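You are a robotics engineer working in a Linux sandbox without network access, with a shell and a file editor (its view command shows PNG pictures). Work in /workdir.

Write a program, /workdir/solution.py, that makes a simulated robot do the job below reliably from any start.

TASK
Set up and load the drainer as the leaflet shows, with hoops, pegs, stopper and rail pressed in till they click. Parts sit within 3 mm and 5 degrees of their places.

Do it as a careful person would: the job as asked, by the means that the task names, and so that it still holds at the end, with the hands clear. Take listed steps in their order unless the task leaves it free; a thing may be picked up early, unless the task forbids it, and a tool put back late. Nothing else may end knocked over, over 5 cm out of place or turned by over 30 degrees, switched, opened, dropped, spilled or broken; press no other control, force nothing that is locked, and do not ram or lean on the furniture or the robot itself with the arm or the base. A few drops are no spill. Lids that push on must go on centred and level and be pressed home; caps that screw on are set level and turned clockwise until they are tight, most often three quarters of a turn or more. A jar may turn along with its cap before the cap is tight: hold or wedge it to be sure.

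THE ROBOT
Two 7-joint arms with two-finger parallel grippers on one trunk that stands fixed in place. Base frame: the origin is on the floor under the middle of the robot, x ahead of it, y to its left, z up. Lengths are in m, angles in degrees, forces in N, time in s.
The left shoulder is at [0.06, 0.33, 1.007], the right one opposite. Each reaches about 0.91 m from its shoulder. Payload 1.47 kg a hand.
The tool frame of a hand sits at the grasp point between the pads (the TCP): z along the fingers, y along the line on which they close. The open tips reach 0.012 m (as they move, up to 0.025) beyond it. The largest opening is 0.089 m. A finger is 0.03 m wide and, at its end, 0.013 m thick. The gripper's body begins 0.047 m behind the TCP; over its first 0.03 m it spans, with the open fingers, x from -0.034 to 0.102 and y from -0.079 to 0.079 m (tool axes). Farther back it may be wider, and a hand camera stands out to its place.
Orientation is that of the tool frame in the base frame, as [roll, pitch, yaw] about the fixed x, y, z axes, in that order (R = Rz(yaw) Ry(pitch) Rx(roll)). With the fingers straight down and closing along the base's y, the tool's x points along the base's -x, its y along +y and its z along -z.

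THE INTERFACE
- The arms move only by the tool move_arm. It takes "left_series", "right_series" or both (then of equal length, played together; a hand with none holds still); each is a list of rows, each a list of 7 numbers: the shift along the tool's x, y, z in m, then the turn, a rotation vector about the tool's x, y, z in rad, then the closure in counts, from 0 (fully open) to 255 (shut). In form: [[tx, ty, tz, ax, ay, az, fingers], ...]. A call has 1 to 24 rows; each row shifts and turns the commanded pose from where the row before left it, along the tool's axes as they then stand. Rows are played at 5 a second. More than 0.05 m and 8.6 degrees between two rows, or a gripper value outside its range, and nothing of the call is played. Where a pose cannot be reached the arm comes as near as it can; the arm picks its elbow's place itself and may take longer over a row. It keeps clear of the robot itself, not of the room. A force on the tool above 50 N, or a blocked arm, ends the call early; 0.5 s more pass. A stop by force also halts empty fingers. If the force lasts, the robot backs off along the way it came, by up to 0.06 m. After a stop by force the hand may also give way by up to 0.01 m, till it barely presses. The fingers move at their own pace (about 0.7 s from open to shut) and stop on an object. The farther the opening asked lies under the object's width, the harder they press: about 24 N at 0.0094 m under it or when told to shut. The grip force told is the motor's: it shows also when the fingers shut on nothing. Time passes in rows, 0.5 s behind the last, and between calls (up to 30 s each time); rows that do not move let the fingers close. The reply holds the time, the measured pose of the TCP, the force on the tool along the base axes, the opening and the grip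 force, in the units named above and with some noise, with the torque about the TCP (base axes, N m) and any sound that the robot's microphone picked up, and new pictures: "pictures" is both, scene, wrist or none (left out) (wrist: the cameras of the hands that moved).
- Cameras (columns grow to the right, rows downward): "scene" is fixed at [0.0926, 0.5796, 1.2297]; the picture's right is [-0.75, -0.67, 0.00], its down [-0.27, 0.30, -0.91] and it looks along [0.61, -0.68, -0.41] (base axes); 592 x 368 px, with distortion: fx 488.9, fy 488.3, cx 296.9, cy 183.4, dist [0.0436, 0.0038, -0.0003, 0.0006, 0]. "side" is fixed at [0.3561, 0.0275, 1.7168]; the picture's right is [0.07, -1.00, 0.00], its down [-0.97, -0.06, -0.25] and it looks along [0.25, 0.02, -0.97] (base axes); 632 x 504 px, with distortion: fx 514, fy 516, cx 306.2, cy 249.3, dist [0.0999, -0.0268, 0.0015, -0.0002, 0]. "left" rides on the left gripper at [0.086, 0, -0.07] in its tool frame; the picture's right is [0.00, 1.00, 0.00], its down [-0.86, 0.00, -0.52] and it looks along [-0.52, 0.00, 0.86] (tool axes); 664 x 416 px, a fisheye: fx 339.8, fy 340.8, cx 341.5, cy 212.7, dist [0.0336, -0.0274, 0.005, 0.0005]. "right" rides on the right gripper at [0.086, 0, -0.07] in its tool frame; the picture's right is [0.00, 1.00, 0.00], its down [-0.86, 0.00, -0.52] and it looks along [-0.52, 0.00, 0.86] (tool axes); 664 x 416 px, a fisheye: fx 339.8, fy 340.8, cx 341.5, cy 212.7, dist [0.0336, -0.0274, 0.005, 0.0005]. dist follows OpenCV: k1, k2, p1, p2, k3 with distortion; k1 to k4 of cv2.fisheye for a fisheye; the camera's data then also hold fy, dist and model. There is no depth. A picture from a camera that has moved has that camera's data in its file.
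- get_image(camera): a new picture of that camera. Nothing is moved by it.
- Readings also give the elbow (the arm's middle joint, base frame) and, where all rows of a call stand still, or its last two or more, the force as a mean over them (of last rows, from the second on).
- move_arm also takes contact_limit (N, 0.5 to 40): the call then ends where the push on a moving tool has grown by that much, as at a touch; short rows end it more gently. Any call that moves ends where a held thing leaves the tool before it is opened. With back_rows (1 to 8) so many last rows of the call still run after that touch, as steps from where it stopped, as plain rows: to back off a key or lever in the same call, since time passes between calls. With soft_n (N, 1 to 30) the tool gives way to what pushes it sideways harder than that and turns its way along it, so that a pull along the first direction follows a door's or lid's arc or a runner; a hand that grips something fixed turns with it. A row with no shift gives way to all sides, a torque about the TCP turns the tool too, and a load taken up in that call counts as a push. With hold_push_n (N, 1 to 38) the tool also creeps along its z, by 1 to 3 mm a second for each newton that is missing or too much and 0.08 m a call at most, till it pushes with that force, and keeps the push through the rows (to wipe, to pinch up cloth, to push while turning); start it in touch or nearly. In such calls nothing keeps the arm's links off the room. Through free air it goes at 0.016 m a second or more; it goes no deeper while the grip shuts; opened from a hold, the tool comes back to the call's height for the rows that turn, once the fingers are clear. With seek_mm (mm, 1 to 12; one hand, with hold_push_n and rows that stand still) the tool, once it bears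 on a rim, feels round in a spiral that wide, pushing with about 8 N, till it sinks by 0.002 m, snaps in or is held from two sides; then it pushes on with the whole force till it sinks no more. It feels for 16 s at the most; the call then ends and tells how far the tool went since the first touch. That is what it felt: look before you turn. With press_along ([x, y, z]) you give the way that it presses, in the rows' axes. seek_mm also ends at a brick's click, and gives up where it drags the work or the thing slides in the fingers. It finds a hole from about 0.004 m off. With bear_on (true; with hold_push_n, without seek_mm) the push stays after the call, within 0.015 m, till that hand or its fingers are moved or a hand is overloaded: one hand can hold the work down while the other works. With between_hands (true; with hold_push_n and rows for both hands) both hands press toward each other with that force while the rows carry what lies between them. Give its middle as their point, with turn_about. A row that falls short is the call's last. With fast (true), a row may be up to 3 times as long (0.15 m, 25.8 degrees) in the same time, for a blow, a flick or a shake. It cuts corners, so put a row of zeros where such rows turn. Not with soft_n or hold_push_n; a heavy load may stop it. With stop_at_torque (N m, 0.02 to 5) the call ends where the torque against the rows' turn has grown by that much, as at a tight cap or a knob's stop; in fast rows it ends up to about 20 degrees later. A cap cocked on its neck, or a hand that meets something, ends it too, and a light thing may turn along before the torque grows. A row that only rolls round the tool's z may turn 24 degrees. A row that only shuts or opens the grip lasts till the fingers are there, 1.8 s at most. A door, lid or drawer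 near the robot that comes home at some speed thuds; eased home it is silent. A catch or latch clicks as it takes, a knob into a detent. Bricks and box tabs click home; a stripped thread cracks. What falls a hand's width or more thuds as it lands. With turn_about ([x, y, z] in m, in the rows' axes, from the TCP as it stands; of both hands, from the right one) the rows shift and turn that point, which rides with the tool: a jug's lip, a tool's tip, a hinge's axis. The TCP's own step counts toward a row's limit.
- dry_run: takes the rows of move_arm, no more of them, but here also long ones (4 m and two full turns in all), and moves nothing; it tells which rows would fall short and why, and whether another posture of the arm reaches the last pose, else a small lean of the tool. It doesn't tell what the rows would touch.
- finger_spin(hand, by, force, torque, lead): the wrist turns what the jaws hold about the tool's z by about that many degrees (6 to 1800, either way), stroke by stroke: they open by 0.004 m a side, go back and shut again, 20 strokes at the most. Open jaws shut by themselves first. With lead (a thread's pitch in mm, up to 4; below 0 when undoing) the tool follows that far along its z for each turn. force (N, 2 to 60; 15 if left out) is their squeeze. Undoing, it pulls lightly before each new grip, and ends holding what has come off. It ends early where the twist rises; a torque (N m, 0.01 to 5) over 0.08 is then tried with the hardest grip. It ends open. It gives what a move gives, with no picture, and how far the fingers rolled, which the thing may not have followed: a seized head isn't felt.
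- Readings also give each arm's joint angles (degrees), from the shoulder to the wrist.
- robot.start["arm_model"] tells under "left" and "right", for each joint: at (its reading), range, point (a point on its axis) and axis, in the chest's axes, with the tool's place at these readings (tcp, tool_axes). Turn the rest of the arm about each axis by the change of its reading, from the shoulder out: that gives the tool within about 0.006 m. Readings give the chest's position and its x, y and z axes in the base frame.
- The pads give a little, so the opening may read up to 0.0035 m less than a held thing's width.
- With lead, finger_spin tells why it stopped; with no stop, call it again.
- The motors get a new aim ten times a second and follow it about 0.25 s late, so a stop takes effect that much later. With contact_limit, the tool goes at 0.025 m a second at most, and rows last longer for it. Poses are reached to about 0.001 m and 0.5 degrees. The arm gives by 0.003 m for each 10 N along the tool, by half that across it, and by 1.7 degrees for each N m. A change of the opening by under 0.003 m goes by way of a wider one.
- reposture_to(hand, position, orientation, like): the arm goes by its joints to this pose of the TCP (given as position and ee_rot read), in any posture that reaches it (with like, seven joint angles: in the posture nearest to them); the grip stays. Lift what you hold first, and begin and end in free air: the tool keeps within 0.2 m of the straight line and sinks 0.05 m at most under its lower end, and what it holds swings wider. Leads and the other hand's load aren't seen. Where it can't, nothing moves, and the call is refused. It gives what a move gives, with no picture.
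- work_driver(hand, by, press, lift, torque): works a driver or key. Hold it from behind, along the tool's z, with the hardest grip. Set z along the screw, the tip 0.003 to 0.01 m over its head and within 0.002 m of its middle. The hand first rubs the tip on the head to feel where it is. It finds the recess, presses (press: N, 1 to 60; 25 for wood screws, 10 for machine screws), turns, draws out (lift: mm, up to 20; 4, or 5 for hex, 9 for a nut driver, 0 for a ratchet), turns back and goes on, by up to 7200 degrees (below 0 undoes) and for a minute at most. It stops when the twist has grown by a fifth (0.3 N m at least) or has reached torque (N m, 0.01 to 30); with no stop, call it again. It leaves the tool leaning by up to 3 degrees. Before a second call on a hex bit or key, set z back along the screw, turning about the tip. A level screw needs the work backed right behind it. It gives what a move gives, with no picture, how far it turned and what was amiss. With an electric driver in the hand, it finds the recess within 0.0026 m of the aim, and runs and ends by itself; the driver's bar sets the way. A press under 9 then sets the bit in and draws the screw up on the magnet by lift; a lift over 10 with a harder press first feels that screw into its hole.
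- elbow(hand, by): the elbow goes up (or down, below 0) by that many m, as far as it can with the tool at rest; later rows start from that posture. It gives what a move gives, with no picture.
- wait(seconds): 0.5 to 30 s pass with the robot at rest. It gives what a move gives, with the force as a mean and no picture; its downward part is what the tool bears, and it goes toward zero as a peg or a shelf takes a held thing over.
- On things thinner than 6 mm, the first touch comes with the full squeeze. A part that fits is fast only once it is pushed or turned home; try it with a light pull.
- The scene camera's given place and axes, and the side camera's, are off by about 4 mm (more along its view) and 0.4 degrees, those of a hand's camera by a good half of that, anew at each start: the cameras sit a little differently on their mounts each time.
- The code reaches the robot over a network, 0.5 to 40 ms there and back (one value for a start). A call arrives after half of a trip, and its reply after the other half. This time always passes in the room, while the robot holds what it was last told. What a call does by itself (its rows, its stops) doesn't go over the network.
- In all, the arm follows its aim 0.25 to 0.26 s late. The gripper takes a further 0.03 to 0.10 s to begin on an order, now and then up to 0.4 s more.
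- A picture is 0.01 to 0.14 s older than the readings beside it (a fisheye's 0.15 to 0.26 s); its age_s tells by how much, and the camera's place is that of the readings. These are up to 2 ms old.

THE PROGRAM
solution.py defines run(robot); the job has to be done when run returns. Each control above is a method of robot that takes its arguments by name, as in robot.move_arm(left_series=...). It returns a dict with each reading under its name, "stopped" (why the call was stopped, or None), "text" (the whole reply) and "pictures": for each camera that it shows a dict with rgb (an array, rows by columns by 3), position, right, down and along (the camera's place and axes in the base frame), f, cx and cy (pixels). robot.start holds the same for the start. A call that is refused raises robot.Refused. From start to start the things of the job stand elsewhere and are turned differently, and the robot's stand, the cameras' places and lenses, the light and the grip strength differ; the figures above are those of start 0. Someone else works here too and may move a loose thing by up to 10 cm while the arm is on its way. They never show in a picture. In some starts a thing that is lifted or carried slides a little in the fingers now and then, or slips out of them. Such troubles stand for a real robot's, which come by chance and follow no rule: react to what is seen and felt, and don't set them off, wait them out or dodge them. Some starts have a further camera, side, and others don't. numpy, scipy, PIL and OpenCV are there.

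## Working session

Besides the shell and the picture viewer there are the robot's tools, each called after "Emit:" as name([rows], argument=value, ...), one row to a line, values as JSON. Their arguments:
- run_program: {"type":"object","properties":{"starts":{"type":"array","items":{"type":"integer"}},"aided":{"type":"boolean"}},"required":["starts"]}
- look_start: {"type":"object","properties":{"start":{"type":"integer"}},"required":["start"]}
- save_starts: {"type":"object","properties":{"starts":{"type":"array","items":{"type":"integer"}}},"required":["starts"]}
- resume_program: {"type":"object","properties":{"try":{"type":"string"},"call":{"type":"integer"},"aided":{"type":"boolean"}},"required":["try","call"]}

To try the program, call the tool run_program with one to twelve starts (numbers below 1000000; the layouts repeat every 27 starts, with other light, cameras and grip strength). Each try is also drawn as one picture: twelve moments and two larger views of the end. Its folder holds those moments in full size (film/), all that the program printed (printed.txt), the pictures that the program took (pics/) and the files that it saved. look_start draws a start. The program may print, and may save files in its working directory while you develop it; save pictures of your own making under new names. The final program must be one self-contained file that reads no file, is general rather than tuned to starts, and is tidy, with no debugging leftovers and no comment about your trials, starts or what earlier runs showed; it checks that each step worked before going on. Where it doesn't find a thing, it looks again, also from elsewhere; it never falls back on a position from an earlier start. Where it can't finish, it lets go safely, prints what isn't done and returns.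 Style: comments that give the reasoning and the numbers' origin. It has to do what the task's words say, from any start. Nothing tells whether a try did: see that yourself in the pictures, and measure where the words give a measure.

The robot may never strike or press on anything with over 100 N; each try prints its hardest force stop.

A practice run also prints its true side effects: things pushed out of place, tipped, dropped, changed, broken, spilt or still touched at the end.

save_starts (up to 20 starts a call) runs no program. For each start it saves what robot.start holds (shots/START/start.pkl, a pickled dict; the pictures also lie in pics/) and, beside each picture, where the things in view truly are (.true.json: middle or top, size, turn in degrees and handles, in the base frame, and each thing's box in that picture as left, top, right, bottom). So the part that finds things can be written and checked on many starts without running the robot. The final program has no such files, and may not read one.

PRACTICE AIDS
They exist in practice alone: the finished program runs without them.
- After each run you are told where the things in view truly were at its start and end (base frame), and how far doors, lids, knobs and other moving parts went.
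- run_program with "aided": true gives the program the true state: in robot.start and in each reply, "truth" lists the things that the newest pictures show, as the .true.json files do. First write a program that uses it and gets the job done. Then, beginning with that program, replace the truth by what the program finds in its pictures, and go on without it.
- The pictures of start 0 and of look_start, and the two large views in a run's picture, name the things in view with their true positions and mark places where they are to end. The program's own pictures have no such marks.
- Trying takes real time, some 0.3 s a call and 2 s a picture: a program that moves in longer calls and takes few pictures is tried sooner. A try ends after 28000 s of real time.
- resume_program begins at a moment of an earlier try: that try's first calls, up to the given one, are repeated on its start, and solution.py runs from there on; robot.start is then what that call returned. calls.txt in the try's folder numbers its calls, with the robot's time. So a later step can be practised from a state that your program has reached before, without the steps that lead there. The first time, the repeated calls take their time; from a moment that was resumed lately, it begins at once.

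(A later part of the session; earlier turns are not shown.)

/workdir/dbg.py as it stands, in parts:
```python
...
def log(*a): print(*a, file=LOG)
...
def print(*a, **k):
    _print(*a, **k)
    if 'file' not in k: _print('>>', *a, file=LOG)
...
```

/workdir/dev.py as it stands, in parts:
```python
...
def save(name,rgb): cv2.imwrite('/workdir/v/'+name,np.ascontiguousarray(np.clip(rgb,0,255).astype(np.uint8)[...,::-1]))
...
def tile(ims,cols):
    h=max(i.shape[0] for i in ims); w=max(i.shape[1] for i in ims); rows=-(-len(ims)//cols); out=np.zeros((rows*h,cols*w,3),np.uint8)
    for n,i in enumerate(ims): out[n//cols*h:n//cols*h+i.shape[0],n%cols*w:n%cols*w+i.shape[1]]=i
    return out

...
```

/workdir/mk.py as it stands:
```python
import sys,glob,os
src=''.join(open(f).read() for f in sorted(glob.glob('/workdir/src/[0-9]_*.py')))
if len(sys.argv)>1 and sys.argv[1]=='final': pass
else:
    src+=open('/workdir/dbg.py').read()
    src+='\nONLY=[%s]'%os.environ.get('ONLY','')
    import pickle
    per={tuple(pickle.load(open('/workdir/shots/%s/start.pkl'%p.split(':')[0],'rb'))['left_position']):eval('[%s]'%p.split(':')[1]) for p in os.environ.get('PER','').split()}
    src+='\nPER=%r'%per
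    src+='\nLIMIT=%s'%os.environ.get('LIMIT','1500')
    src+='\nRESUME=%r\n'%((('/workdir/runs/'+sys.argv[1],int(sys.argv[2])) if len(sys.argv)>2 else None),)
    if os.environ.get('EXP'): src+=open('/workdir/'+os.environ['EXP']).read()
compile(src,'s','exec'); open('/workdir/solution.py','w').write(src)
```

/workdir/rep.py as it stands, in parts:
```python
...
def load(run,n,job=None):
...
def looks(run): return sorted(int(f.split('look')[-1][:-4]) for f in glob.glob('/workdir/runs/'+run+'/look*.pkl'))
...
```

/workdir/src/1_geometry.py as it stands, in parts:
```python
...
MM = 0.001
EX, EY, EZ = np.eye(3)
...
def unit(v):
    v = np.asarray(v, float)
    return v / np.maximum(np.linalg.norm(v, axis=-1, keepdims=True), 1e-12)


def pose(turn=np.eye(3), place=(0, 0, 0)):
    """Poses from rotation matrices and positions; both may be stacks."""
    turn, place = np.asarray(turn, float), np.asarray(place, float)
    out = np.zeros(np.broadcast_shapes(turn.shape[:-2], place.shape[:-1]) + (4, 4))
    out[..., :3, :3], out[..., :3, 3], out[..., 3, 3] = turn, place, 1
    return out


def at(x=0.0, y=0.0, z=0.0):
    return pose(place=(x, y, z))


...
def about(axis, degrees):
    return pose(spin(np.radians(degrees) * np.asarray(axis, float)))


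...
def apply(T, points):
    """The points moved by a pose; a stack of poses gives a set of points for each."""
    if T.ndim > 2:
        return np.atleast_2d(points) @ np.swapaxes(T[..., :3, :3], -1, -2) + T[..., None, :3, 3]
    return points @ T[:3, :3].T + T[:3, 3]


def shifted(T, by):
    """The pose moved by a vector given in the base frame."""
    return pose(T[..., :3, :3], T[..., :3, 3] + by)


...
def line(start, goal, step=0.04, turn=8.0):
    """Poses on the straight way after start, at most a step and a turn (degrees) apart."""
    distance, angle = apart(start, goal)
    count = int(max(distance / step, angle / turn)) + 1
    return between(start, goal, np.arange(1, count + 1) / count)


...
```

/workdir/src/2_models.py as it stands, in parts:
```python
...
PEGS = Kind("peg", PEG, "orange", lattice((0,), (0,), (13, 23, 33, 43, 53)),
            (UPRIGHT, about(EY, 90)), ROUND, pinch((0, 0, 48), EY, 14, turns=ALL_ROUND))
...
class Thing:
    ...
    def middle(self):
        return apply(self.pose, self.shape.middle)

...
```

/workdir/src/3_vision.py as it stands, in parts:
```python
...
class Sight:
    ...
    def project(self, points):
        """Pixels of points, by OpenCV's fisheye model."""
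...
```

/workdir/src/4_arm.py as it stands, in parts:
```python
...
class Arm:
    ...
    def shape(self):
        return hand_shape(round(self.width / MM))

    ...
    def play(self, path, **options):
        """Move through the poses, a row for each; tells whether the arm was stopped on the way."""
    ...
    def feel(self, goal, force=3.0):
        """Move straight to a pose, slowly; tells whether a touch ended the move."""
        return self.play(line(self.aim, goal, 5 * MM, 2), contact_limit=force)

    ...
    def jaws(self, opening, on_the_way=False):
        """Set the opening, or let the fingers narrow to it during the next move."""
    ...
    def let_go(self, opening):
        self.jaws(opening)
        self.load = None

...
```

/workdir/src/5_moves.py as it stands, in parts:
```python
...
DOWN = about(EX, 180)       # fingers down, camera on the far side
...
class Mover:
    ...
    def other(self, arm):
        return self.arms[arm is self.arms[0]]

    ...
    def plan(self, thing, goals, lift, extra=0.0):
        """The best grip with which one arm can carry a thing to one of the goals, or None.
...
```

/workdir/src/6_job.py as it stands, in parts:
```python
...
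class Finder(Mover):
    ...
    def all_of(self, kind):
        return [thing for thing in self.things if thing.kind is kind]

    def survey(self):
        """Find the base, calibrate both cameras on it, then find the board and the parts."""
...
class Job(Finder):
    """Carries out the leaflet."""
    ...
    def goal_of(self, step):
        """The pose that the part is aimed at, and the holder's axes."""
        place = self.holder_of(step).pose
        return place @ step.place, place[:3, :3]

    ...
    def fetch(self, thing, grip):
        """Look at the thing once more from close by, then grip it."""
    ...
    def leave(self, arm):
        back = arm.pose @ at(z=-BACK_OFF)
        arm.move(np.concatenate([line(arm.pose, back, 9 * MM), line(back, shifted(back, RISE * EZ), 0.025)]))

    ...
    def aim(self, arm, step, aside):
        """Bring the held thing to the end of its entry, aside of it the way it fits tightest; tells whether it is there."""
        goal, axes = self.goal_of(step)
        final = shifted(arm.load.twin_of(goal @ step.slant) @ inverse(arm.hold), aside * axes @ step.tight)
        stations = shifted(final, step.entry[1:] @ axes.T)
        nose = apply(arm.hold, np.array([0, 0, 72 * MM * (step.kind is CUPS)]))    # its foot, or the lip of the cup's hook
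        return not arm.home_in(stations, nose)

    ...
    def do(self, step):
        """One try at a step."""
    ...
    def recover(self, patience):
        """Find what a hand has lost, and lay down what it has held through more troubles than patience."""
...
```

```bash
cd /workdir; cat > t67.py <<'EOF'
from rep import *
out=[]
for run in ('046_start62','046_start69','046_start77','040_start0','040_start1'):
    job=None
    for n in looks(run)[8:]:
        d=pickle.load(open(f'runs/{run}/look%03d.pkl'%n,'rb')); A=d['state']['arms']
        for side,_ in d['views']:
            me,ot=A[side=='right'],A[side!='right']; cam=me['pose']@me['mount']; ray=apply(ot['pose'],np.array([0,0,-0.03]))-cam[:3,3]
            if np.linalg.norm(ray)<0.36 and unit(ray)@cam[:3,2]>0.8: out.append((abs(unit(ray)@ot['pose'][:3,0]),run,n,side,round(ot['width']*1e3),round(np.linalg.norm(ray),2),round(unit(ray)@ot['pose'][:3,0],2)))
out.sort(reverse=True)
for o in out[:14]: print(o)
ims=[]
for o in [o for o in out if o[4]<60][:4]:
    j,V,_=load(o[1],o[2]); v=[v for v in V if v.arm.side==o[3]][0]; a=j.other(v.arm); k=4
    im=cv2.resize(np.clip(v.rgb*1.6,0,255).astype(np.uint8),None,fx=k,fy=k,interpolation=cv2.INTER_CUBIC)
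    C=a.shape.corners; i=0
    for s in (4,4,4,4,8,4,4,4,4,4,4,4,4):
        P=np.round((v.project(apply(a.pose,C[i:i+2*s]))+0.5)*k-0.5).astype(np.int32); i+=2*s
        cv2.polylines(im,[cv2.convexHull(P)],True,(255,0,255),1)
    c=np.clip(v.project(apply(a.pose,np.array([0,0,-0.035]))).astype(int),(125,95),(664-125,416-95)); ims.append(im[(c[1]-95)*k:(c[1]+95)*k,(c[0]-125)*k:(c[0]+125)*k])
save('a.png',tile(ims,2))
EOF
python3 t67.py
```

```text
(np.float64(0.964163357128533), '046_start77', 209, 'left', 57, np.float64(0.28), np.float64(0.96))
(np.float64(0.9527128252907946), '046_start69', 740, 'left', 88, np.float64(0.3), np.float64(0.95))
(np.float64(0.9504533846848133), '040_start0', 339, 'left', 55, np.float64(0.3), np.float64(0.95))
(np.float64(0.8964465690371913), '046_start77', 355, 'right', 89, np.float64(0.25), np.float64(0.9))
(np.float64(0.8718679306675505), '046_start62', 236, 'left', 18, np.float64(0.24), np.float64(0.87))
(np.float64(0.8484315771749049), '046_start62', 246, 'left', 24, np.float64(0.25), np.float64(0.85))
(np.float64(0.8120822285482842), '046_start77', 213, 'left', 57, np.float64(0.3), np.float64(0.81))
(np.float64(0.8107459379460061), '046_start62', 422, 'left', 56, np.float64(0.3), np.float64(-0.81))
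(np.float64(0.784539735250876), '046_start62', 412, 'left', 49, np.float64(0.28), np.float64(-0.78))
(np.float64(0.7298185135898173), '046_start69', 225, 'left', 18, np.float64(0.29), np.float64(-0.73))
(np.float64(0.7240941573813247), '046_start69', 236, 'left', 24, np.float64(0.29), np.float64(-0.72))
(np.float64(0.7008416800610748), '040_start1', 245, 'left', 28, np.float64(0.27), np.float64(0.7))
(np.float64(0.6804391802499908), '046_start62', 333, 'right', 5, np.float64(0.29), np.float64(-0.68))
(np.float64(0.6555610469189341), '046_start62', 344, 'right', 12, np.float64(0.3), np.float64(-0.66))
```

View /workdir/v/a.png

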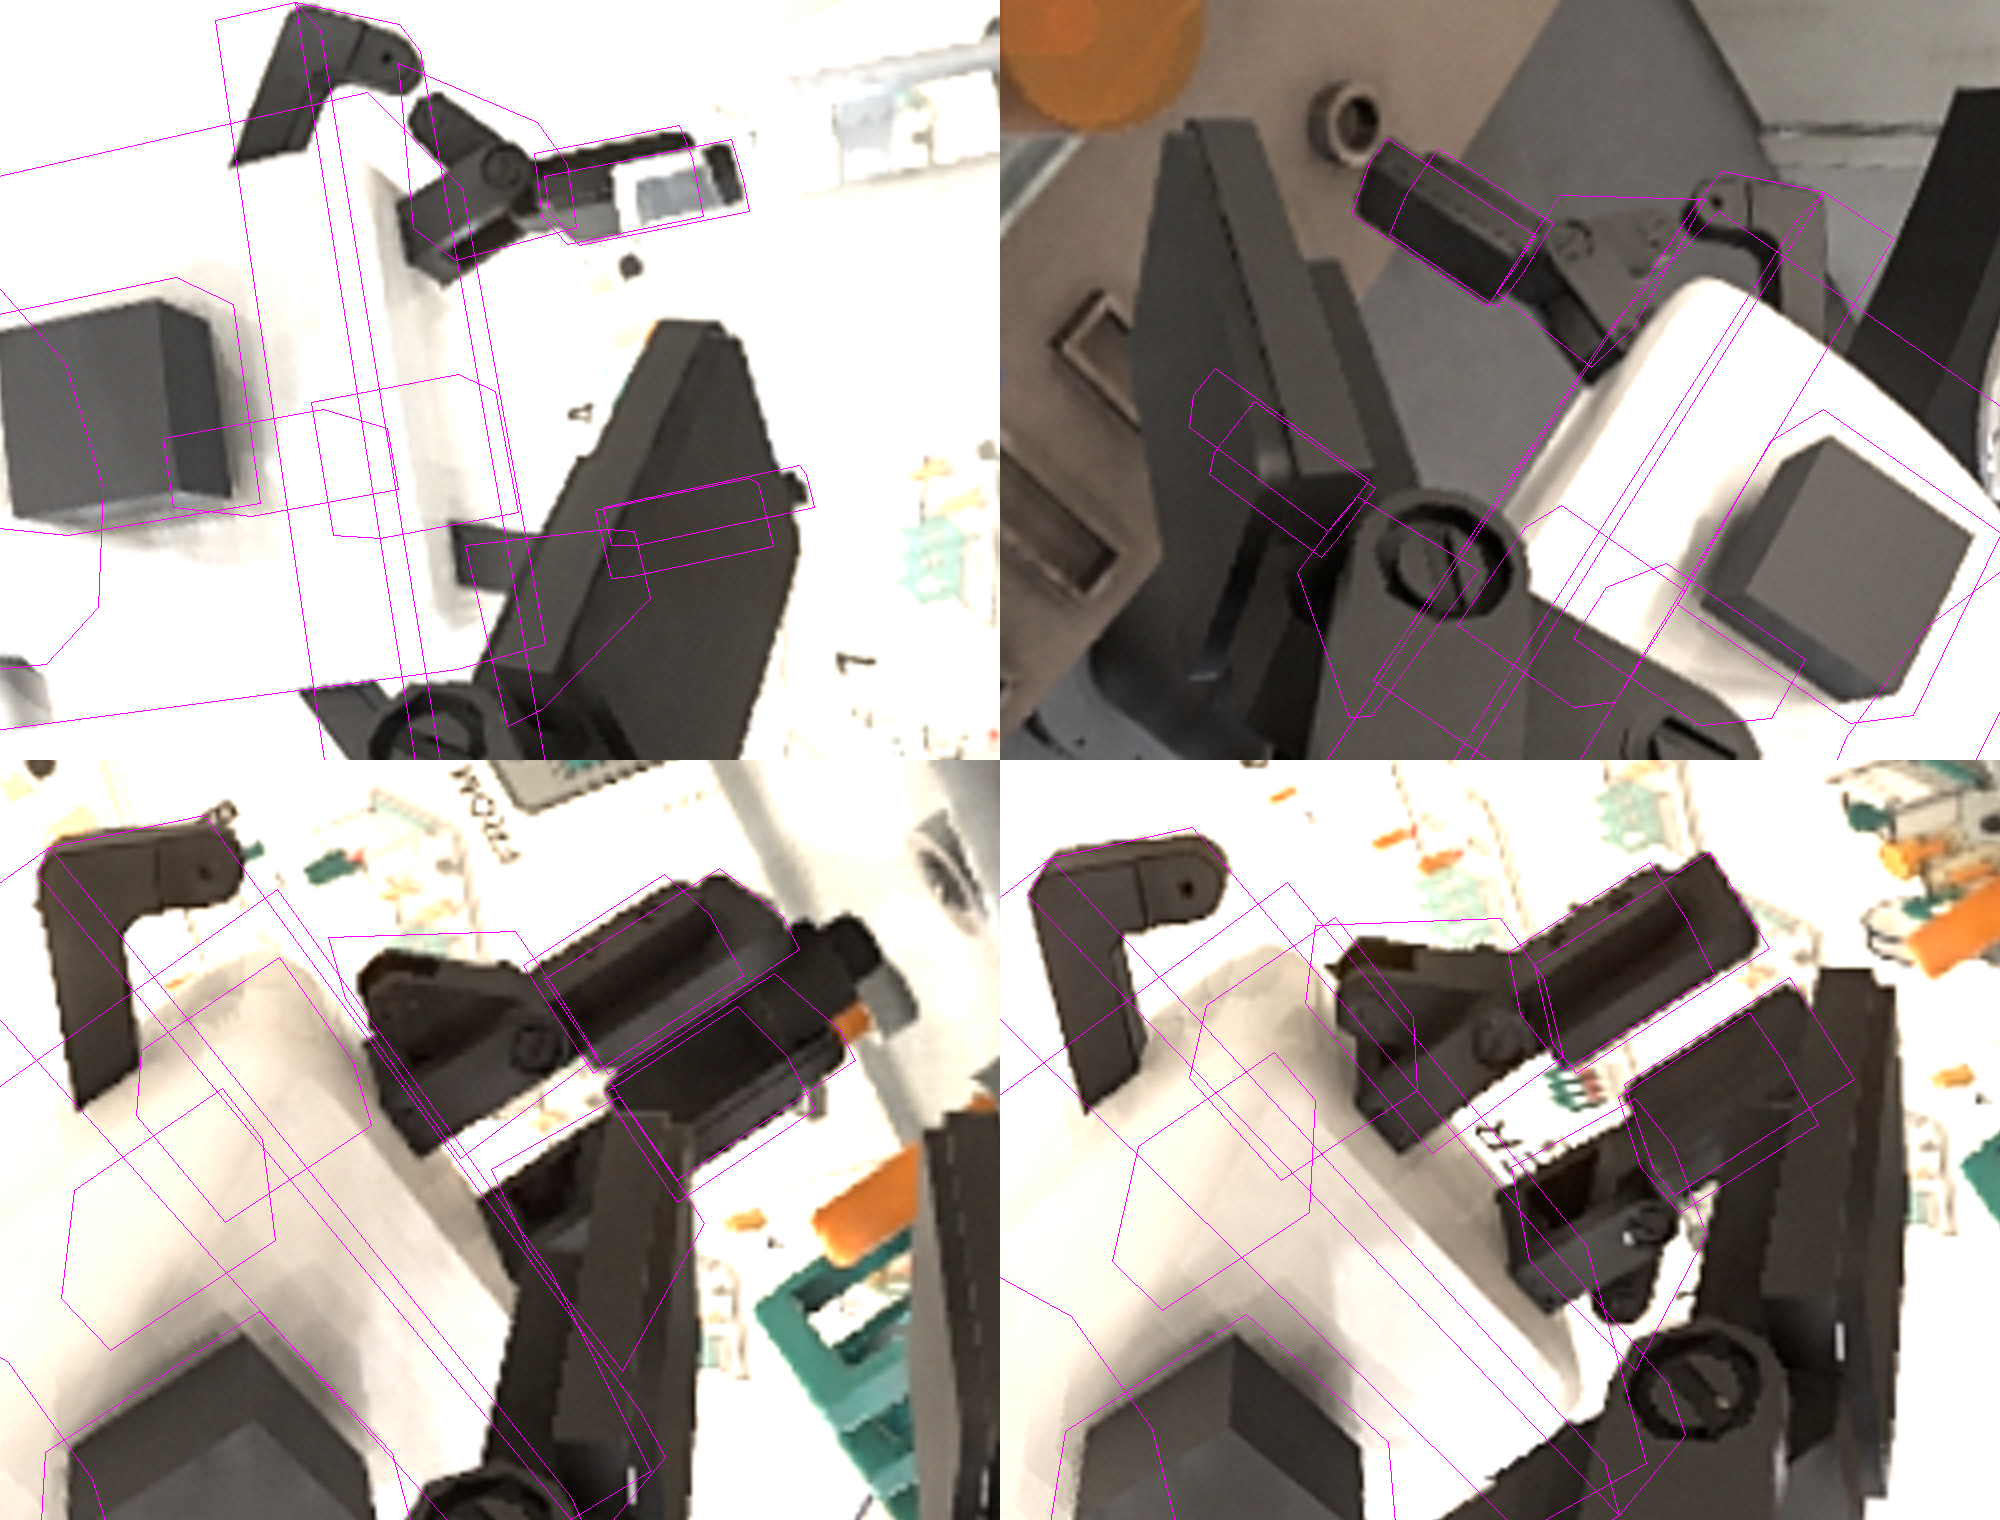

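```bash
cd /workdir; ls runs/046_start62/state*| head -8; cat > x12.py <<'EOF'
def _work(self):
    log('START', [l for l in self.robot.start['text'].splitlines() if l.startswith('heard')])
    step = self.steps[3]; peg = min(self.all_of(PEGS), key=lambda t: abs(t.middle[1] + 0.085))
    peg.pose = self.goal_of(step)[0]
    for arm in self.arms: arm.closure = max(round(255 * (1 - arm.width / 0.0889)), 0)
    self.leave(self.arms[1])
    for thing in [s.part for s in self.steps[2::-1]] + [peg]:
        log('## test', thing.kind.name, thing.middle)
        grip = self.plan(thing, thing.pose[None], 0.03 * EZ)
        self.fetch(thing, grip); arm = grip.arm
        arm.feel(shifted(arm.aim, -14 * MM * EZ)); arm.let_go(arm.width + 7 * MM); self.leave(arm)
Job.work = _work
EOF
EXP=x12.py python3 mk.py 046_start62 $(ls runs/046_start62/state* | sed -n 4p | sed 's/.*state0*//; s/.pkl//')
```

```text
runs/046_start62/state022.pkl
runs/046_start62/state043.pkl
runs/046_start62/state069.pkl
runs/046_start62/state093.pkl
runs/046_start62/state168.pkl
runs/046_start62/state196.pkl
runs/046_start62/state220.pkl
runs/046_start62/state246.pkl
```

Emit:
resume_program(try="046_start62", call=115, aided=true)

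```text
start 62: the program ran to its end; ended at 278 s after 3 calls; force stops 1, the hardest at 56 N; side effects: drainer hoop0 is still touched; picture: runs/047_start62/film.png
truly, at the start (base frame, m): drainer base middle [0.701, -0.055, 0.767], turned -90.0 degrees; hooked cutlery cup middle [0.729, -0.294, 0.796], turned 89.0 degrees; cup divider middle [0.751, -0.346, 0.756], turned 91.0 degrees; saucer middle [0.716, 0.141, 0.813], turned -90.0 degrees; saucer middle [0.716, 0.206, 0.813], turned -90.0 degrees; amber tea glass middle [0.571, 0.135, 0.788], turned -90.0 degrees; amber tea glass middle [0.571, 0.225, 0.788], turned -90.0 degrees; saucer hoop middle [0.561, 0.055, 0.791], turned -90.0 degrees; saucer hoop middle [0.561, 0.01, 0.791], turned -90.0 degrees; saucer hoop middle [0.561, -0.035, 0.791], turned -90.0 degrees; orange peg middle [0.561, -0.085, 0.781], turned -90.0 degrees; orange peg middle [0.561, -0.13, 0.781], turned -90.0 degrees; black drain stopper middle [0.586, -0.291, 0.764], turned 119.0 degrees; steel rail middle [0.711, -0.24, 0.812], turned -90.0 degrees; brown parts board middle [0.656, -0.055, 0.778], turned -90.0 degrees
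truly, at the end (base frame, m): drainer base middle [0.695, -0.059, 0.767], turned -92.0 degrees; hooked cutlery cup middle [0.729, -0.294, 0.796], turned 89.0 degrees; cup divider middle [0.751, -0.346, 0.756], turned 91.0 degrees; saucer middle [0.716, 0.141, 0.813], turned -90.0 degrees; saucer middle [0.716, 0.206, 0.813], turned -90.0 degrees; amber tea glass middle [0.571, 0.135, 0.788], turned -90.0 degrees; amber tea glass middle [0.571, 0.225, 0.788], turned -90.0 degrees; saucer hoop middle [0.697, -0.008, 0.799], turned -93.0 degrees; saucer hoop middle [0.698, 0.021, 0.799], turned -92.0 degrees; saucer hoop middle [0.699, 0.051, 0.799], turned -92.0 degrees; orange peg middle [0.729, -0.068, 0.789], turned -91.0 degrees; orange peg middle [0.561, -0.13, 0.781], turned -90.0 degrees; black drain stopper middle [0.586, -0.291, 0.764], turned 119.0 degrees; steel rail middle [0.711, -0.24, 0.812], turned -90.0 degrees; brown parts board middle [0.656, -0.055, 0.778], turned -90.0 degrees; drainer leaflet middle [0.899, -0.055, 0.873], turned -90.0 degrees
the right arm did not get where it was sent
the left arm did not get where it was sent
Not done: peg, peg, stopper, rail, cup, divider, saucer, saucer, glass, glass
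```

```bash
cd /workdir; sed 's/array//g; s/  */ /g' runs/047_start62/log.txt | cut -c1-250; grep -n "" runs/046_start62/log.txt | sed 's/array//g; s/  */ /g' | sed -n '138,146p' | cut -c1-200
```

```text
START []
 #94 t274 r n15 p[718.3 -51.8 800.8] F[0 0 1] w31.1 stopped in row 11 (right hand): the force on the tool passed its limit at 56 N (the readings are from after th 
>> the right arm did not get where it was sent
 #95 t276 l n24 p[674.9 111.2 993. ] e[ 112.8 -172.8 -24.9] a[-9.6 -7.9 -8.2] F[1 0 0] w57.1 
 #96 t278 l n7 p[550.8 271. 982.5] e[-1.6 2.9 0.5] a[-0.2 -0.1 -0.1] F[0 0 0] w57.1 
>> the left arm did not get where it was sent
>> Not done: peg, peg, stopper, rail, cup, divider, saucer, saucer, glass, glass
cpu 4
138: fit hoop match 0.78 tint 0.70 n[15, 13] moved [-0.3 -0.1 -0.4] 0.3deg err[ 0.1 -0.2 0.1] tilt 0.2/0 cpu 0.1
139: locate hoop True 0.0 mm 0.0 deg
140:== step 3 peg call 93 t227
141: fetch peg right cost 0.3 w14+12 z[ 0.35 -0. -0.94] x[0.94 0. 0.35]
142: #94 t233 r n17 p[ 420.9 -417.6 1050.6] e[0.9 2.4 0.6] a[ 0.1 -0.1 -0.1] F[0 1 0] w25.7 
143: #95 t236 r reposture_to n0 p[ 488.8 -114.1 1049.9] F[0 1 0] w25.7 
144: #96 t240 l n12 p[ 421. 419.7 1047.8] e[ 1. -0.3 -2.2] a[ 0.1 -0.1 0.2] F[-1 0 0] w56.8 
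145: #97 t243 l reposture_to n0 p[ 420.4 419.8 1049.7] F[0 0 1] w56.8 
146: #98 t245 r n9 p[548.3 -85.2 879.8] e[ 0.6 0.1 -0.2] a[ 0. 0. -0.3] F[0 0 0] w25.7 
```

```bash
cd /workdir; sed -n 106,230p src/2_models.py; cat > x12.py <<'EOF'
def _work(self):
    self.survey()
    hoop, peg = self.steps[2], self.steps[3]
    F = PEGS.frames
    ok = (np.abs(F[:, :3, 2] - (0.342, 0, -0.94)).max(1) < 0.03) & (F[:, 0, 0] > 0.9)
    log('frames', ok.sum()); PEGS.costs = np.where(ok, PEGS.costs, np.inf)
    ends = self.ends_of
    def ends_of(step):
        goals, lift = ends(step)
        return (pose(np.eye(3), goals[0][:3, 3])[None] if step.kind is PEGS else goals), lift
    self.ends_of = ends_of
    def again(arm, step, tool): log('## released', step.kind.name, 'fast' if step.part in self.fast else 'POPPED'); self.fast.add(step.part); self.shaken.discard(step.part)
    self.click_again = again
    def redo(step):
        step.part = None
        for t in self.all_of(PEGS): t.pose = pose(np.eye(3), t.pose[:3, 3])
        for _ in range(3):
            try:
                self.recover(1); self.do(step)
                if step.part: break
            except Trouble as e: print(e)
    for i in range(3): redo(peg)
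    redo(hoop)
    for i in range(3): redo(peg); redo(hoop)
Job.work = _work
EOF
EXP=x12.py python3 mk.py
```

```text
def pinch(point, across, width, cost=0.0, toward=-EZ, leans=LEANS, turns=(0,)):
    """The grips that close on a point (mm) of a part, as (frame, width, cost).

    The hand may lean about the line on which it closes and have its camera on
    either side. It is best along `toward`, the way in which the part is pushed.
    """
    return [(about(EZ, turn) @ pose(np.column_stack([np.cross(y, toward), y, toward]), np.array(point) * MM)
             @ about(EY, lean), width * MM, cost + (lean / 75) ** 2)
            for y in (across, -across) for lean in leans for turn in turns]


class Kind:
    """What the parts of one kind have in common.

    core: points inside the part (mm) that show its colour from every side.
    stances: the ways it can rest, as turns; the first is how it is laid out.
    twins: the turns about its z that leave it the same (more than two: it is round).
    asides: how far (mm) from the middle of the 30 mm wide pads it may be held.
    """

    def __init__(self, name, shape, colour, core, stances=(np.eye(4),), twins=(0,), grips=(), asides=(0,)):
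        self.name, self.shape, self.round = name, shape, len(twins) > 2
        self.colour, self.core = list(COLOURS).index(colour), np.asarray(core, float) * MM
        self.twins = np.array([about(EZ, angle) for angle in twins])
        self.stances, self.asides = [self.resting(turn) for turn in stances], np.array(asides) * MM
        self.frames, self.widths, self.costs = (np.array([g[i] for g in grips]) for i in range(3))

    def resting(self, turn):
        """The pose with that turn in which its middle is over the origin and its lowest corner at z = 0."""
        return shifted(turn, -apply(turn, self.shape.corners)[:, 2].min() * EZ
                       - apply(turn, self.shape.middle) * (1, 1, 0))

    def askew(self):
        """All the ways in which it may lean on other things, about 22 degrees apart."""
        span = 360 / len(self.twins)
        return [self.resting(about(EY, tilt) @ about(EZ, roll))
                for tilt in np.linspace(0, 180, 9)
                for roll in np.linspace(0, span, int(span * np.sin(np.radians(tilt)) / 25) + 1, endpoint=False)]


UPRIGHT, INVERTED, ROUND = np.eye(4), about(EX, 180), range(0, 360, 30)
TRAY = Kind("base", BASE, "pale", lattice((-25, 40, 95), (-20, 20, 55), (FLOOR,)))
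PARTS_BOARD = Kind("board", BOARD, "brown", lattice((-300, -150, 150, 300), (-125, -40), (0,)))
SURROUNDINGS = Kind("room", ROOM, "pale", ())
HOOPS = Kind("hoop", HOOP, "teal",
             np.vstack([lattice((0,), (-21.5, 21.5), (12, 32, 52, 73)), lattice((0,), (-7, 7), (12, 73))]),
             (UPRIGHT, about(EY, 90), about(EX, 90)), (0, 180),
             pinch((0, 0, 72), EX, 12) + pinch((0, 0, 68), EY, 50, 0.5))
PEGS = Kind("peg", PEG, "orange", lattice((0,), (0,), (13, 23, 33, 43, 53)),
            (UPRIGHT, about(EY, 90)), ROUND, pinch((0, 0, 48), EY, 14, turns=ALL_ROUND))
STOPPERS = Kind("stopper", STOPPER, "black", lattice((-4, 4), (-4, 4), (12, 20)),
                (UPRIGHT, about(EY, 90), INVERTED), ROUND, pinch((0, 0, 19), EY, 17.6, turns=ALL_ROUND), (0, 9, -9))
RAILS = Kind("rail", RAIL, "teal", lattice((0,), (-44, -22, 0, 22, 44), (12,)),
             (UPRIGHT, about(EY, 91.5)), (0, 180),
             pinch((0, 0, 107), EX, 5) + pinch((0, 45.4, 78), EY, 6, 2) + pinch((0, -45.4, 78), EY, 6, 2))
CUPS = Kind("cup", CUP, "pale", lattice((-24, 13), (-32, 0, 32), (40, 80)),
            (UPRIGHT, about(EY, -90), about(EX, 90), about(EX, -90), about(EY, 80), INVERTED),
            grips=pinch((0, 0, 79), EX, 57) + pinch((-5.5, 0, 73), EY, 74, 0.6)
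            + pinch((-5.5, 35.5, 77), EY, 3, 1.5) + pinch((-5.5, -35.5, 77), EY, 3, 1.5))
# The divider lies flat and must end upright. Held at a slant, by the corners of the pads, it spares the wrist
# half of that turn; held square, the pads must keep beyond the plate, which is wider than the head.
DIVIDERS = Kind("divider", DIVIDER, "teal",
                np.vstack([lattice((-13, 13), (0,), (6, 30, 54, 78)), lattice((-8, 8), (0,), (92,))]),
                (about(EX, 87), about(EY, 90)), (0, 180),
                [grip for y, z, lean in ((8.9, 89.2, 45), (6.5, 90, 60), (0, 101.5, 80), (0, 101.5, 85))
                 for grip in pinch((0, y, z), EX, 27, toward=about(EX, -lean)[:3, :3] @ -EZ, leans=(0,), turns=(0, 180))]
                + pinch((0, 0, 92), EX, 27, leans=(-20, 0, 20)) + pinch((0, 0, 92), EY, 12, 0.3)
                + [grip for z in (45, 62) for grip in pinch((0, 0, z), EX, 37, 0.3, turns=(0, 180), leans=(70, 78, 87, 96))]
                + pinch((8, 0, 62), EY, 3, 0.5) + pinch((-8, 0, 62), EY, 3, 0.5))
# A saucer lines up with the pads, so they must lie on its wall, which slopes by 18 degrees.
SAUCERS = Kind("saucer", SAUCER, "blue", ring(circle(60, sides=24), 12),
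               (about(EY, 90), UPRIGHT, INVERTED), range(0, 360, 15),
               pinch((51, 0, 9), unit((-9.5, 0, 30)), 4.7, toward=unit((-30, 0, -9.5)),
                     leans=(0,), turns=range(0, 360, 15)))
GLASSES = Kind("glass", GLASS, "amber", lattice((-10, 10), (-10, 10), (30, 66)),
               (UPRIGHT, about(EY, 86.3), INVERTED), range(0, 360, 15),
               pinch((0, 0, 65), EY, 49, leans=(-60, -45, -30, -20, -10, 0, 10, 20, 30, 45, 60), turns=range(0, 180, 15)))
CLICKING = (HOOPS, PEGS, STOPPERS, RAILS)


class Thing:
    """One thing in the room, as the program believes it to be."""

    def __init__(self, kind, place):
        self.kind, self.shape, self.pose = kind, kind.shape, place
        self.outlined = None

    def outline(self):
        """Its edge samples in the base frame, and the box round them."""
        if self.outlined is None or self.outlined[0] is not self.pose:
            points = apply(self.pose, self.shape.points)
            self.outlined = self.pose, points, points.min(0) - 2 * MM, points.max(0) + 2 * MM
        return self.outlined[1:]

    @property
    def middle(self):
        return apply(self.pose, self.shape.middle)

    def twin_of(self, goal):
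        """Of the poses in which the thing looks as it would at the goal, the one nearest its own."""
        if self.kind.round:
            return pose(spin(swing(self.pose[:3, 2], goal[:3, 2])) @ self.pose[:3, :3], goal[:3, 3])
        return min(goal @ self.kind.twins, key=lambda twin: apart(self.pose, twin)[1])

    def misfit(self, goal):
        """How far its middle is from where the goal has it, and by how many degrees it is turned."""
        centre = at(*self.shape.middle)
        return apart(self.pose @ centre, self.twin_of(goal) @ centre)


def gaps(shape, places, things, far):
    """For each of the poses, how near the shape comes to any of the things, up to `far`.

    Its corners are held against their faces, and their edges against its faces.
    """
    corners = apply(places, shape.corners)
    low, high = corners.min((0, 1)) - far, corners.max((0, 1)) + far
    least, edges = np.full(len(places), far), [np.zeros((0, 3))]
    for thing in things:
        points, bottom, top = thing.outline()
        if np.all((bottom < high) & (top > low)):
            least = np.minimum(least, thing.shape.nearest(apply(inverse(thing.pose) @ places, shape.corners), far))
            edges.append(points[inside(points, low, high)])
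    return np.minimum(least, shape.nearest(apply(inverse(places), np.vstack(edges)), far))
```

Emit:
run_program(starts=[62,69], aided=true)

```text
start 62: the program ran to its end; ended at 513 s after 273 calls; force stops 0; side effects: none; picture: runs/048_start62/film.png
truly, at the start (base frame, m): drainer base middle [0.701, -0.055, 0.767], turned -90.0 degrees; hooked cutlery cup middle [0.729, -0.294, 0.796], turned 89.0 degrees; cup divider middle [0.751, -0.346, 0.756], turned 91.0 degrees; saucer middle [0.716, 0.141, 0.813], turned -90.0 degrees; saucer middle [0.716, 0.206, 0.813], turned -90.0 degrees; amber tea glass middle [0.571, 0.135, 0.788], turned -90.0 degrees; amber tea glass middle [0.571, 0.225, 0.788], turned -90.0 degrees; saucer hoop middle [0.561, 0.055, 0.791], turned -90.0 degrees; saucer hoop middle [0.561, 0.01, 0.791], turned -90.0 degrees; saucer hoop middle [0.561, -0.035, 0.791], turned -90.0 degrees; orange peg middle [0.561, -0.085, 0.781], turned -90.0 degrees; orange peg middle [0.561, -0.13, 0.781], turned -90.0 degrees; black drain stopper middle [0.586, -0.291, 0.764], turned 119.0 degrees; steel rail middle [0.711, -0.24, 0.812], turned -90.0 degrees; brown parts board middle [0.656, -0.055, 0.778], turned -90.0 degrees
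truly, at the end (base frame, m): drainer base middle [0.694, -0.061, 0.767], turned -93.0 degrees; hooked cutlery cup middle [0.729, -0.293, 0.796], turned 89.0 degrees; cup divider middle [0.751, -0.346, 0.756], turned 91.0 degrees; saucer middle [0.716, 0.141, 0.813], turned -90.0 degrees; saucer middle [0.716, 0.206, 0.813], turned -90.0 degrees; amber tea glass middle [0.571, 0.135, 0.788], turned -90.0 degrees; amber tea glass middle [0.571, 0.225, 0.788], turned -90.0 degrees; saucer hoop middle [0.697, -0.011, 0.799], turned -93.0 degrees; saucer hoop middle [0.561, 0.01, 0.791], turned -90.0 degrees; saucer hoop middle [0.561, -0.035, 0.791], turned -90.0 degrees; orange peg middle [0.561, -0.085, 0.781], turned -90.0 degrees; orange peg middle [0.729, -0.07, 0.789], turned -106.0 degrees; black drain stopper middle [0.586, -0.291, 0.764], turned 119.0 degrees; steel rail middle [0.711, -0.24, 0.812], turned -90.0 degrees; red checked tea towel middle [0.69, 0.438, 0.759]; yellow dish cloth middle [0.746, -0.514, 0.762]
Not done: hoop, hoop, peg, stopper, rail, cup, divider, saucer, saucer, glass, glass

start 69: the program ran to its end; ended at 525 s after 269 calls; force stops 0; side effects: none; picture: runs/048_start69/film.png
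truly, at the start (base frame, m): drainer base middle [0.701, 0.045, 0.767], turned -90.0 degrees; hooked cutlery cup middle [0.76, -0.234, 0.796], turned 34.0 degrees; cup divider middle [0.601, -0.261, 0.756], turned -58.0 degrees; saucer middle [0.716, 0.241, 0.813], turned -90.0 degrees; saucer middle [0.716, 0.306, 0.813], turned -90.0 degrees; amber tea glass middle [0.571, 0.235, 0.788], turned -90.0 degrees; amber tea glass middle [0.571, 0.325, 0.788], turned -90.0 degrees; saucer hoop middle [0.561, 0.155, 0.791], turned -90.0 degrees; saucer hoop middle [0.561, 0.11, 0.791], turned -90.0 degrees; saucer hoop middle [0.561, 0.065, 0.791], turned -90.0 degrees; orange peg middle [0.561, 0.015, 0.781], turned -90.0 degrees; orange peg middle [0.561, -0.03, 0.781], turned -90.0 degrees; black drain stopper middle [0.631, -0.145, 0.764], turned 9.0 degrees; steel rail middle [0.711, -0.14, 0.812], turned -90.0 degrees; brown parts board middle [0.656, 0.045, 0.778], turned -90.0 degrees; red checked tea towel middle [0.69, 0.538, 0.759]
truly, at the end (base frame, m): drainer base middle [0.694, 0.052, 0.767], turned -88.0 degrees; hooked cutlery cup middle [0.76, -0.234, 0.796], turned 34.0 degrees; cup divider middle [0.601, -0.261, 0.756], turned -58.0 degrees; saucer middle [0.716, 0.241, 0.813], turned -90.0 degrees; saucer middle [0.716, 0.306, 0.813], turned -90.0 degrees; amber tea glass middle [0.571, 0.235, 0.788], turned -90.0 degrees; amber tea glass middle [0.571, 0.325, 0.788], turned -90.0 degrees; saucer hoop middle [0.561, 0.155, 0.791], turned -90.0 degrees; saucer hoop middle [0.561, 0.11, 0.791], turned -90.0 degrees; saucer hoop middle [0.693, 0.102, 0.8], turned -89.0 degrees; orange peg middle [0.561, 0.015, 0.781], turned -90.0 degrees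; orange peg middle [0.729, 0.045, 0.789], turned -89.0 degrees; black drain stopper middle [0.631, -0.145, 0.764], turned 9.0 degrees; steel rail middle [0.711, -0.14, 0.812], turned -90.0 degrees; red checked tea towel middle [0.69, 0.538, 0.759]; yellow dish cloth middle [0.746, -0.414, 0.762]
Not done: hoop, hoop, peg, stopper, rail, cup, divider, saucer, saucer, glass, glass
```

```bash
cd /workdir; for d in runs/048_start*; do echo "--- $d"; grep -h "heard\|^##\|^>>\|fetch\|^frames" $d/log.txt | sed 's/array//g; s/  */ /g; s/e\[[^]]*\] a\[[^]]*\]//' | cut -c1-120; done
```

```text
--- runs/048_start62
frames 1
 fetch peg right cost 0.3 w14+12 z[ 0.34 0. -0.94] x[0.94 0. 0.34]
 #41 t114 r n12 c13 p[731.9 -63. 819.2] F[0 1 0] w13.8 TOUCH6 heard: snap
## released peg fast
 fetch peg right cost 0.1 w14+12 z[ 0.34 0. -0.94] x[0.94 0. 0.34]
 #52 t129 r n3 p[732.5 -63.1 833.5]  F[ 0 0 -1] w14.1 heard: pop
 #67 t164 r n12 c13 p[730.6 -64.5 820.6] F[0 1 2] w14.1 TOUCH6 heard: snap
## released peg fast
 fetch peg right cost 0.1 w14+12 z[ 0.34 0. -0.94] x[0.94 0. 0.34]
 #78 t178 r n3 p[729.7 -64.7 832.4]  F[-1 0 1] w14.1 heard: pop
 #93 t209 r n12 c13 p[728. -66.7 820.9] F[-1 0 1] w14.1 TOUCH6 heard: snap
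## released peg fast
 fetch hoop right cost 0.1 w12+12 z[ 0.18 0. -0.98] x[ 0.98 -0.01 0.18]
 #117 t252 r n12 c13 p[696.5 -7.5 845.2] F[-2 0 1] w12.0 TOUCH6 heard: snap
## released hoop fast
 fetch peg right cost 0.1 w14+12 z[ 0.34 0. -0.94] x[0.94 0. 0.34]
 #129 t268 r n3 p[728.7 -67.1 832.7]  F[0 0 0] w13.9 heard: pop
 #144 t296 r n12 c13 p[726.9 -67.7 820.5] F[-1 0 2] w13.9 TOUCH6 heard: snap
## released peg fast
 fetch hoop right cost 0.1 w12+12 z[ 0.17 -0.01 -0.98] x[ 0.98 -0.03 0.17]
 #157 t318 r n2 p[695.6 -8.5 846.5]  F[ 0 -1 -1] w12.0 heard: pop
 #168 t335 r n12 c13 p[695.6 -8.7 846.2] F[-1 0 0] w12.0 TOUCH6 heard: snap
## released hoop fast
 fetch peg right cost 0.1 w14+12 z[ 0.34 0. -0.94] x[0.94 0. 0.34]
 #179 t350 r n3 p[726.2 -69.1 833. ]  F[ 0 -1 0] w14.0 heard: pop
 #194 t378 r n12 c13 p[725. -68.9 820.6] F[-2 1 0] w14.0 TOUCH6 heard: snap
## released peg fast
 fetch hoop right cost 0.1 w12+12 z[ 0.17 -0.01 -0.98] x[ 0.98 -0.04 0.17]
 #207 t400 r n2 p[695.1 -9.6 845.5]  F[0 0 1] w11.8 heard: pop
 #218 t418 r n12 c13 p[695. -9.5 845.3] F[ 1 -1 1] w11.8 TOUCH6 heard: snap
## released hoop fast
 fetch peg right cost 0.1 w14+12 z[ 0.34 0. -0.94] x[0.94 0. 0.34]
 #230 t434 r n3 p[725.4 -70.5 832.2]  F[0 0 0] w14.0 heard: pop
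 #245 t463 r n12 c13 p[724.6 -70. 821.3] F[-1 -1 1] w14.0 TOUCH6 heard: snap
## released peg fast
 fetch hoop right cost 0.1 w12+12 z[ 0.17 -0.01 -0.98] x[ 0.98 -0.05 0.17]
 #257 t484 r n2 p[694.6 -11.1 845.1]  F[0 1 0] w11.9 heard: pop
 #268 t502 r n12 c13 p[694.7 -10.1 845.2] F[-1 -2 0] w11.9 TOUCH5 heard: snap
## released hoop fast
>> Not done: hoop, hoop, peg, stopper, rail, cup, divider, saucer, saucer, glass, glass
--- runs/048_start69
frames 1
 fetch peg left cost 0.2 w14+12 z[ 0.34 0. -0.94] x[0.94 0. 0.34]
 #42 t120 l n12 c13 p[731.5 37. 819.5] F[0 0 1] w14.0 TOUCH6 heard: snap
## released peg fast
 fetch peg left cost 0.1 w14+12 z[ 0.34 0. -0.94] x[0.94 0. 0.34]
 #53 t136 l n3 p[732.2 37.2 832. ]  F[-1 0 1] w14.0 heard: pop
 #66 t164 l n12 c13 p[732.4 38.3 820.7] F[-1 0 1] w14.0 TOUCH7 heard: snap
## released peg fast
 fetch peg left cost 0.1 w14+12 z[ 0.34 0. -0.94] x[0.94 0. 0.34]
 #79 t180 l n3 p[731. 39.7 832.8]  F[ 0 -1 0] w14.1 heard: pop
 #94 t212 l n12 c13 p[729.4 40.2 820.4] F[0 1 1] w14.1 TOUCH6 heard: snap
## released peg fast
 fetch hoop left cost 0.1 w12+12 z[ 0.17 0. -0.98] x[0.98 0. 0.17]
 #118 t245 l n12 c13 p[697.5 97.8 844.2] F[-3 0 2] w11.8 TOUCH6 heard: snap
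## released hoop fast
 fetch peg left cost 0.1 w14+12 z[ 0.34 0. -0.94] x[0.94 0. 0.34]
 #128 t264 l n1 c3.0 p[729.2 41. 821.5] F[-1 0 0] w25.4 TOUCH1 heard: pop
 #130 t266 l n3 p[730.6 42.1 834.7]  F[-1 1 1] w14.2 heard: pop
 #141 t286 l n12 c13 p[729.3 40.2 821.6] F[-1 2 1] w14.2 TOUCH6 heard: snap
## released peg fast
 fetch hoop left cost 0.0 w12+12 z[ 0.17 0. -0.98] x[0.98 0.01 0.17]
## released hoop fast
 fetch peg left cost 0.1 w14+12 z[ 0.34 0. -0.94] x[0.94 0. 0.34]
 #175 t343 l n3 p[729.7 42.3 835.1]  F[0 0 2] w13.8 heard: pop
 #187 t366 l n12 c13 p[728.4 44.3 824. ] F[-1 0 0] w13.8 TOUCH6 heard: snap
## released peg fast
 fetch hoop left cost 0.0 w12+12 z[ 0.17 0. -0.98] x[0.98 0.03 0.17]
## released hoop fast
 fetch peg left cost 0.1 w14+12 z[ 0.34 0. -0.94] x[0.94 0. 0.34]
 #221 t417 l n3 p[727.9 45.9 832.3]  F[1 1 0] w13.7 heard: pop
 #239 t457 l n12 c13 p[726.5 45.2 820.4] F[0 1 0] w13.7 TOUCH6 heard: snap
## released peg fast
 fetch hoop left cost 0.0 w12+12 z[ 0.17 0. -0.98] x[0.98 0.03 0.17]
## released hoop fast
>> Not done: hoop, hoop, peg, stopper, rail, cup, divider, saucer, saucer, glass, glass
```

```bash
cd /workdir; grep -n "" runs/048_start69/log.txt | sed 's/array//g; s/  */ /g' | grep -B5 -A3 "#128 " | cut -c1-160; cat > x13.py <<'EOF'
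def _work(self):
    arm = self.arms[1]
    def goto(p): arm.play(line(arm.aim, p))
    for heading, widths in ((90, (21, 5, 57, 89)), (45, (21, 57)), (0, (21,)), (135, (21,))):
        R = about(EZ, heading) @ DOWN
        for w in widths:
            goto(pose(arm.aim[:3, :3], (0.40, -0.30, 0.86)))
            goto(at(0.40, -0.30, 0.86) @ R); arm.jaws(w * MM)
            arm.feel(at(0.40, -0.30, 0.744) @ R)
            out = []
            for s in range(-4, 62, 5):
                if arm.feel(at(arm.pose[0, 3] - (0.014 if out else 0), -0.30, arm.pose[2, 3]) @ R, 6) and False: pass
                if arm.feel(at(arm.aim[0, 3], -0.30, 0.740 - s * MM) @ R):
                    out.append('DOWN x%.1f s%.1f' % (arm.pose[0, 3] * 1e3, 740 - arm.pose[2, 3] * 1e3))
                    arm.play(line(arm.aim, shifted(arm.aim, (-0.02, 0, 0.003))))
                    if arm.feel(at(arm.aim[0, 3], -0.30, 0.740 - s * MM) @ R):
                        out.append('DOWN x%.1f s%.1f' % (arm.pose[0, 3] * 1e3, 740 - arm.pose[2, 3] * 1e3)); break
                arm.play(line(arm.aim, shifted(arm.aim, (0.11 if s < 0 else 0.04) * EX), 4 * MM if s < 0 else 2 * MM), contact_limit=3)
                out.append('%.0f:%.1f' % (740 - arm.pose[2, 3] * 1e3, arm.pose[0, 3] * 1e3))
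                arm.play(line(arm.aim, shifted(arm.aim, -0.002 * EX)))
            log('## heading', heading, 'w %.1f' % (arm.width * 1e3), *out)
            goto(shifted(arm.aim, -0.02 * EX)); goto(pose(arm.aim[:3, :3], (arm.aim[0, 3], -0.3, 0.86)))
Job.work = _work
Job.finish = lambda s: None
EOF
EXP=x13.py python3 mk.py
```

```text
191: #124 t258 l n2 p[721.7 41.5 888.9] e[ 0.1 1.3 -0.5] a[-0. 0.2 -0.2] F[-1 0 0] w25.4 
192: #125 t258 l n1 p[721.7 41.4 888.9] e[ 0.1 1.2 -0.5] a[-0. 0.2 -0.2] F[ 1 -1 -1] w25.4 
193: fit peg match 0.92 tint 0.67 n[4] moved [ 0.3 0.5 -0. ] 0.1deg err[1. 0.7 0.6] tilt 0.1/0 cpu 0.1
194: #126 t261 l n9 c3.0 p[722.3 41.7 844. ] e[ 0.3 0.9 -0.4] a[ 0. 0.1 -0.2] F[0 0 0] w25.4 
195: #127 t262 l n5 c3.0 p[728.4 41.9 824.8] e[-0.8 1.1 0.1] a[ 0. 0.1 -0.2] F[0 0 0] w25.4 
196: #128 t264 l n1 c3.0 p[729.2 41. 821.5] F[-1 0 0] w25.4 TOUCH1 heard: pop
197: suspects [('peg', ([735., 41., 790.]))]
198: #129 t265 l n2 p[729.2 40.5 821.8] e[ 0. -0.5 0.3] a[-0.1 0. -0. ] F[ 0 -2 0] w14.2 
199: #130 t266 l n3 p[730.6 42.1 834.7] e[1.4 1.1 1.2] a[-0. -0.1 -0. ] F[-1 1 1] w14.2 heard: pop
```

Emit:
run_program(starts=[0], aided=true)

```text
start 0: the program ran to its end; ended at 678 s after 501 calls; force stops 0; side effects: none; picture: runs/049_start0/film.png
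truly, at the start (base frame, m): drainer base middle [0.701, -0.005, 0.767], turned -90.0 degrees; hooked cutlery cup middle [0.711, -0.283, 0.796], turned 17.0 degrees; cup divider middle [0.593, -0.141, 0.756], turned 25.0 degrees; saucer middle [0.716, 0.191, 0.813], turned -90.0 degrees; saucer middle [0.716, 0.256, 0.813], turned -90.0 degrees; amber tea glass middle [0.571, 0.185, 0.788], turned -90.0 degrees; amber tea glass middle [0.571, 0.275, 0.788], turned -90.0 degrees; saucer hoop middle [0.561, 0.105, 0.791], turned -90.0 degrees; saucer hoop middle [0.561, 0.06, 0.791], turned -90.0 degrees; saucer hoop middle [0.561, 0.015, 0.791], turned -90.0 degrees; orange peg middle [0.561, -0.035, 0.781], turned -90.0 degrees; orange peg middle [0.561, -0.08, 0.781], turned -90.0 degrees; black drain stopper middle [0.607, -0.322, 0.764], turned 60.0 degrees; steel rail middle [0.711, -0.19, 0.812], turned -90.0 degrees
truly, at the end (base frame, m): drainer base middle [0.701, -0.005, 0.767], turned -90.0 degrees; hooked cutlery cup middle [0.711, -0.283, 0.796], turned 17.0 degrees; cup divider middle [0.593, -0.141, 0.756], turned 25.0 degrees; saucer middle [0.716, 0.191, 0.813], turned -90.0 degrees; saucer middle [0.716, 0.256, 0.813], turned -90.0 degrees; amber tea glass middle [0.571, 0.185, 0.788], turned -90.0 degrees; amber tea glass middle [0.571, 0.275, 0.788], turned -90.0 degrees; saucer hoop middle [0.561, 0.105, 0.791], turned -90.0 degrees; saucer hoop middle [0.561, 0.06, 0.791], turned -90.0 degrees; saucer hoop middle [0.561, 0.015, 0.791], turned -90.0 degrees; orange peg middle [0.561, -0.035, 0.781], turned -90.0 degrees; orange peg middle [0.561, -0.08, 0.781], turned -90.0 degrees; black drain stopper middle [0.607, -0.322, 0.764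], turned 60.0 degrees; steel rail middle [0.711, -0.19, 0.812], turned -90.0 degrees; yellow dish cloth middle [0.746, -0.464, 0.762]; bamboo linen crate middle [0.75, -0.49, 0.765], turned -90.0 degrees
Not done: hoop, hoop, hoop, peg, peg, stopper, rail, cup, divider, saucer, saucer, glass, glass
```

```bash
cd /workdir; grep "^##" runs/049_start0/log.txt
```

```text
## heading 90 w 20.4 -4:489.7 2:489.4 DOWN x473.2 s2.9 6:466.5 11:465.4 17:465.3 21:464.2 26:464.3 31:464.5 36:464.3 41:464.4 46:464.7 51:464.5 56:464.6 61:464.6
## heading 90 w 5.1 -4:497.5 0:486.3 6:473.2 12:472.6 16:472.2 21:471.4 25:471.1 32:470.1 36:466.0 41:465.7 46:466.0 51:465.0 56:464.6 62:465.0
## heading 90 w 55.8 -4:472.3 2:471.6 5:471.2 11:469.8 DOWN x453.9 s14.4 16:450.7 22:448.9 26:449.1 31:447.9 36:447.7 41:447.8 46:447.7 51:448.0 56:448.0 61:449.2
## heading 90 w 89.0 -5:456.6 1:455.7 6:455.8 11:455.2 17:454.6 20:454.5 26:448.4 32:438.6 36:436.5 40:436.5 46:436.1 51:435.4 56:435.7 61:435.3
## heading 45 w 20.2 -4:488.6 1:488.4 6:479.8 11:478.5 16:478.5 23:477.3 25:477.2 32:477.7 35:472.7 40:464.0 47:462.4 52:462.7 DOWN x447.0 s53.6 56:439.0 61:436.6
## heading 45 w 56.4 -4:475.8 1:475.5 6:475.6 11:475.7 15:475.4 20:475.2 26:469.4 31:465.9 37:463.7 42:463.7 45:463.5 52:462.8 DOWN x447.3 s53.6 54:440.0 62:436.3
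## heading 0 w 20.4 -2:500.0 -0:499.8 6:499.9 11:500.0 15:500.1 22:500.0 26:499.9 31:499.7 36:492.3 41:492.1 46:492.0 52:491.0 DOWN x474.8 s53.4 DOWN x454.7 s53.2
## heading 135 w 20.4 -4:488.3 1:488.2 6:480.1 11:478.3 16:478.7 21:477.2 27:477.3 30:477.4 36:463.7 40:464.0 46:463.6 51:462.5 56:462.4 61:462.6
```

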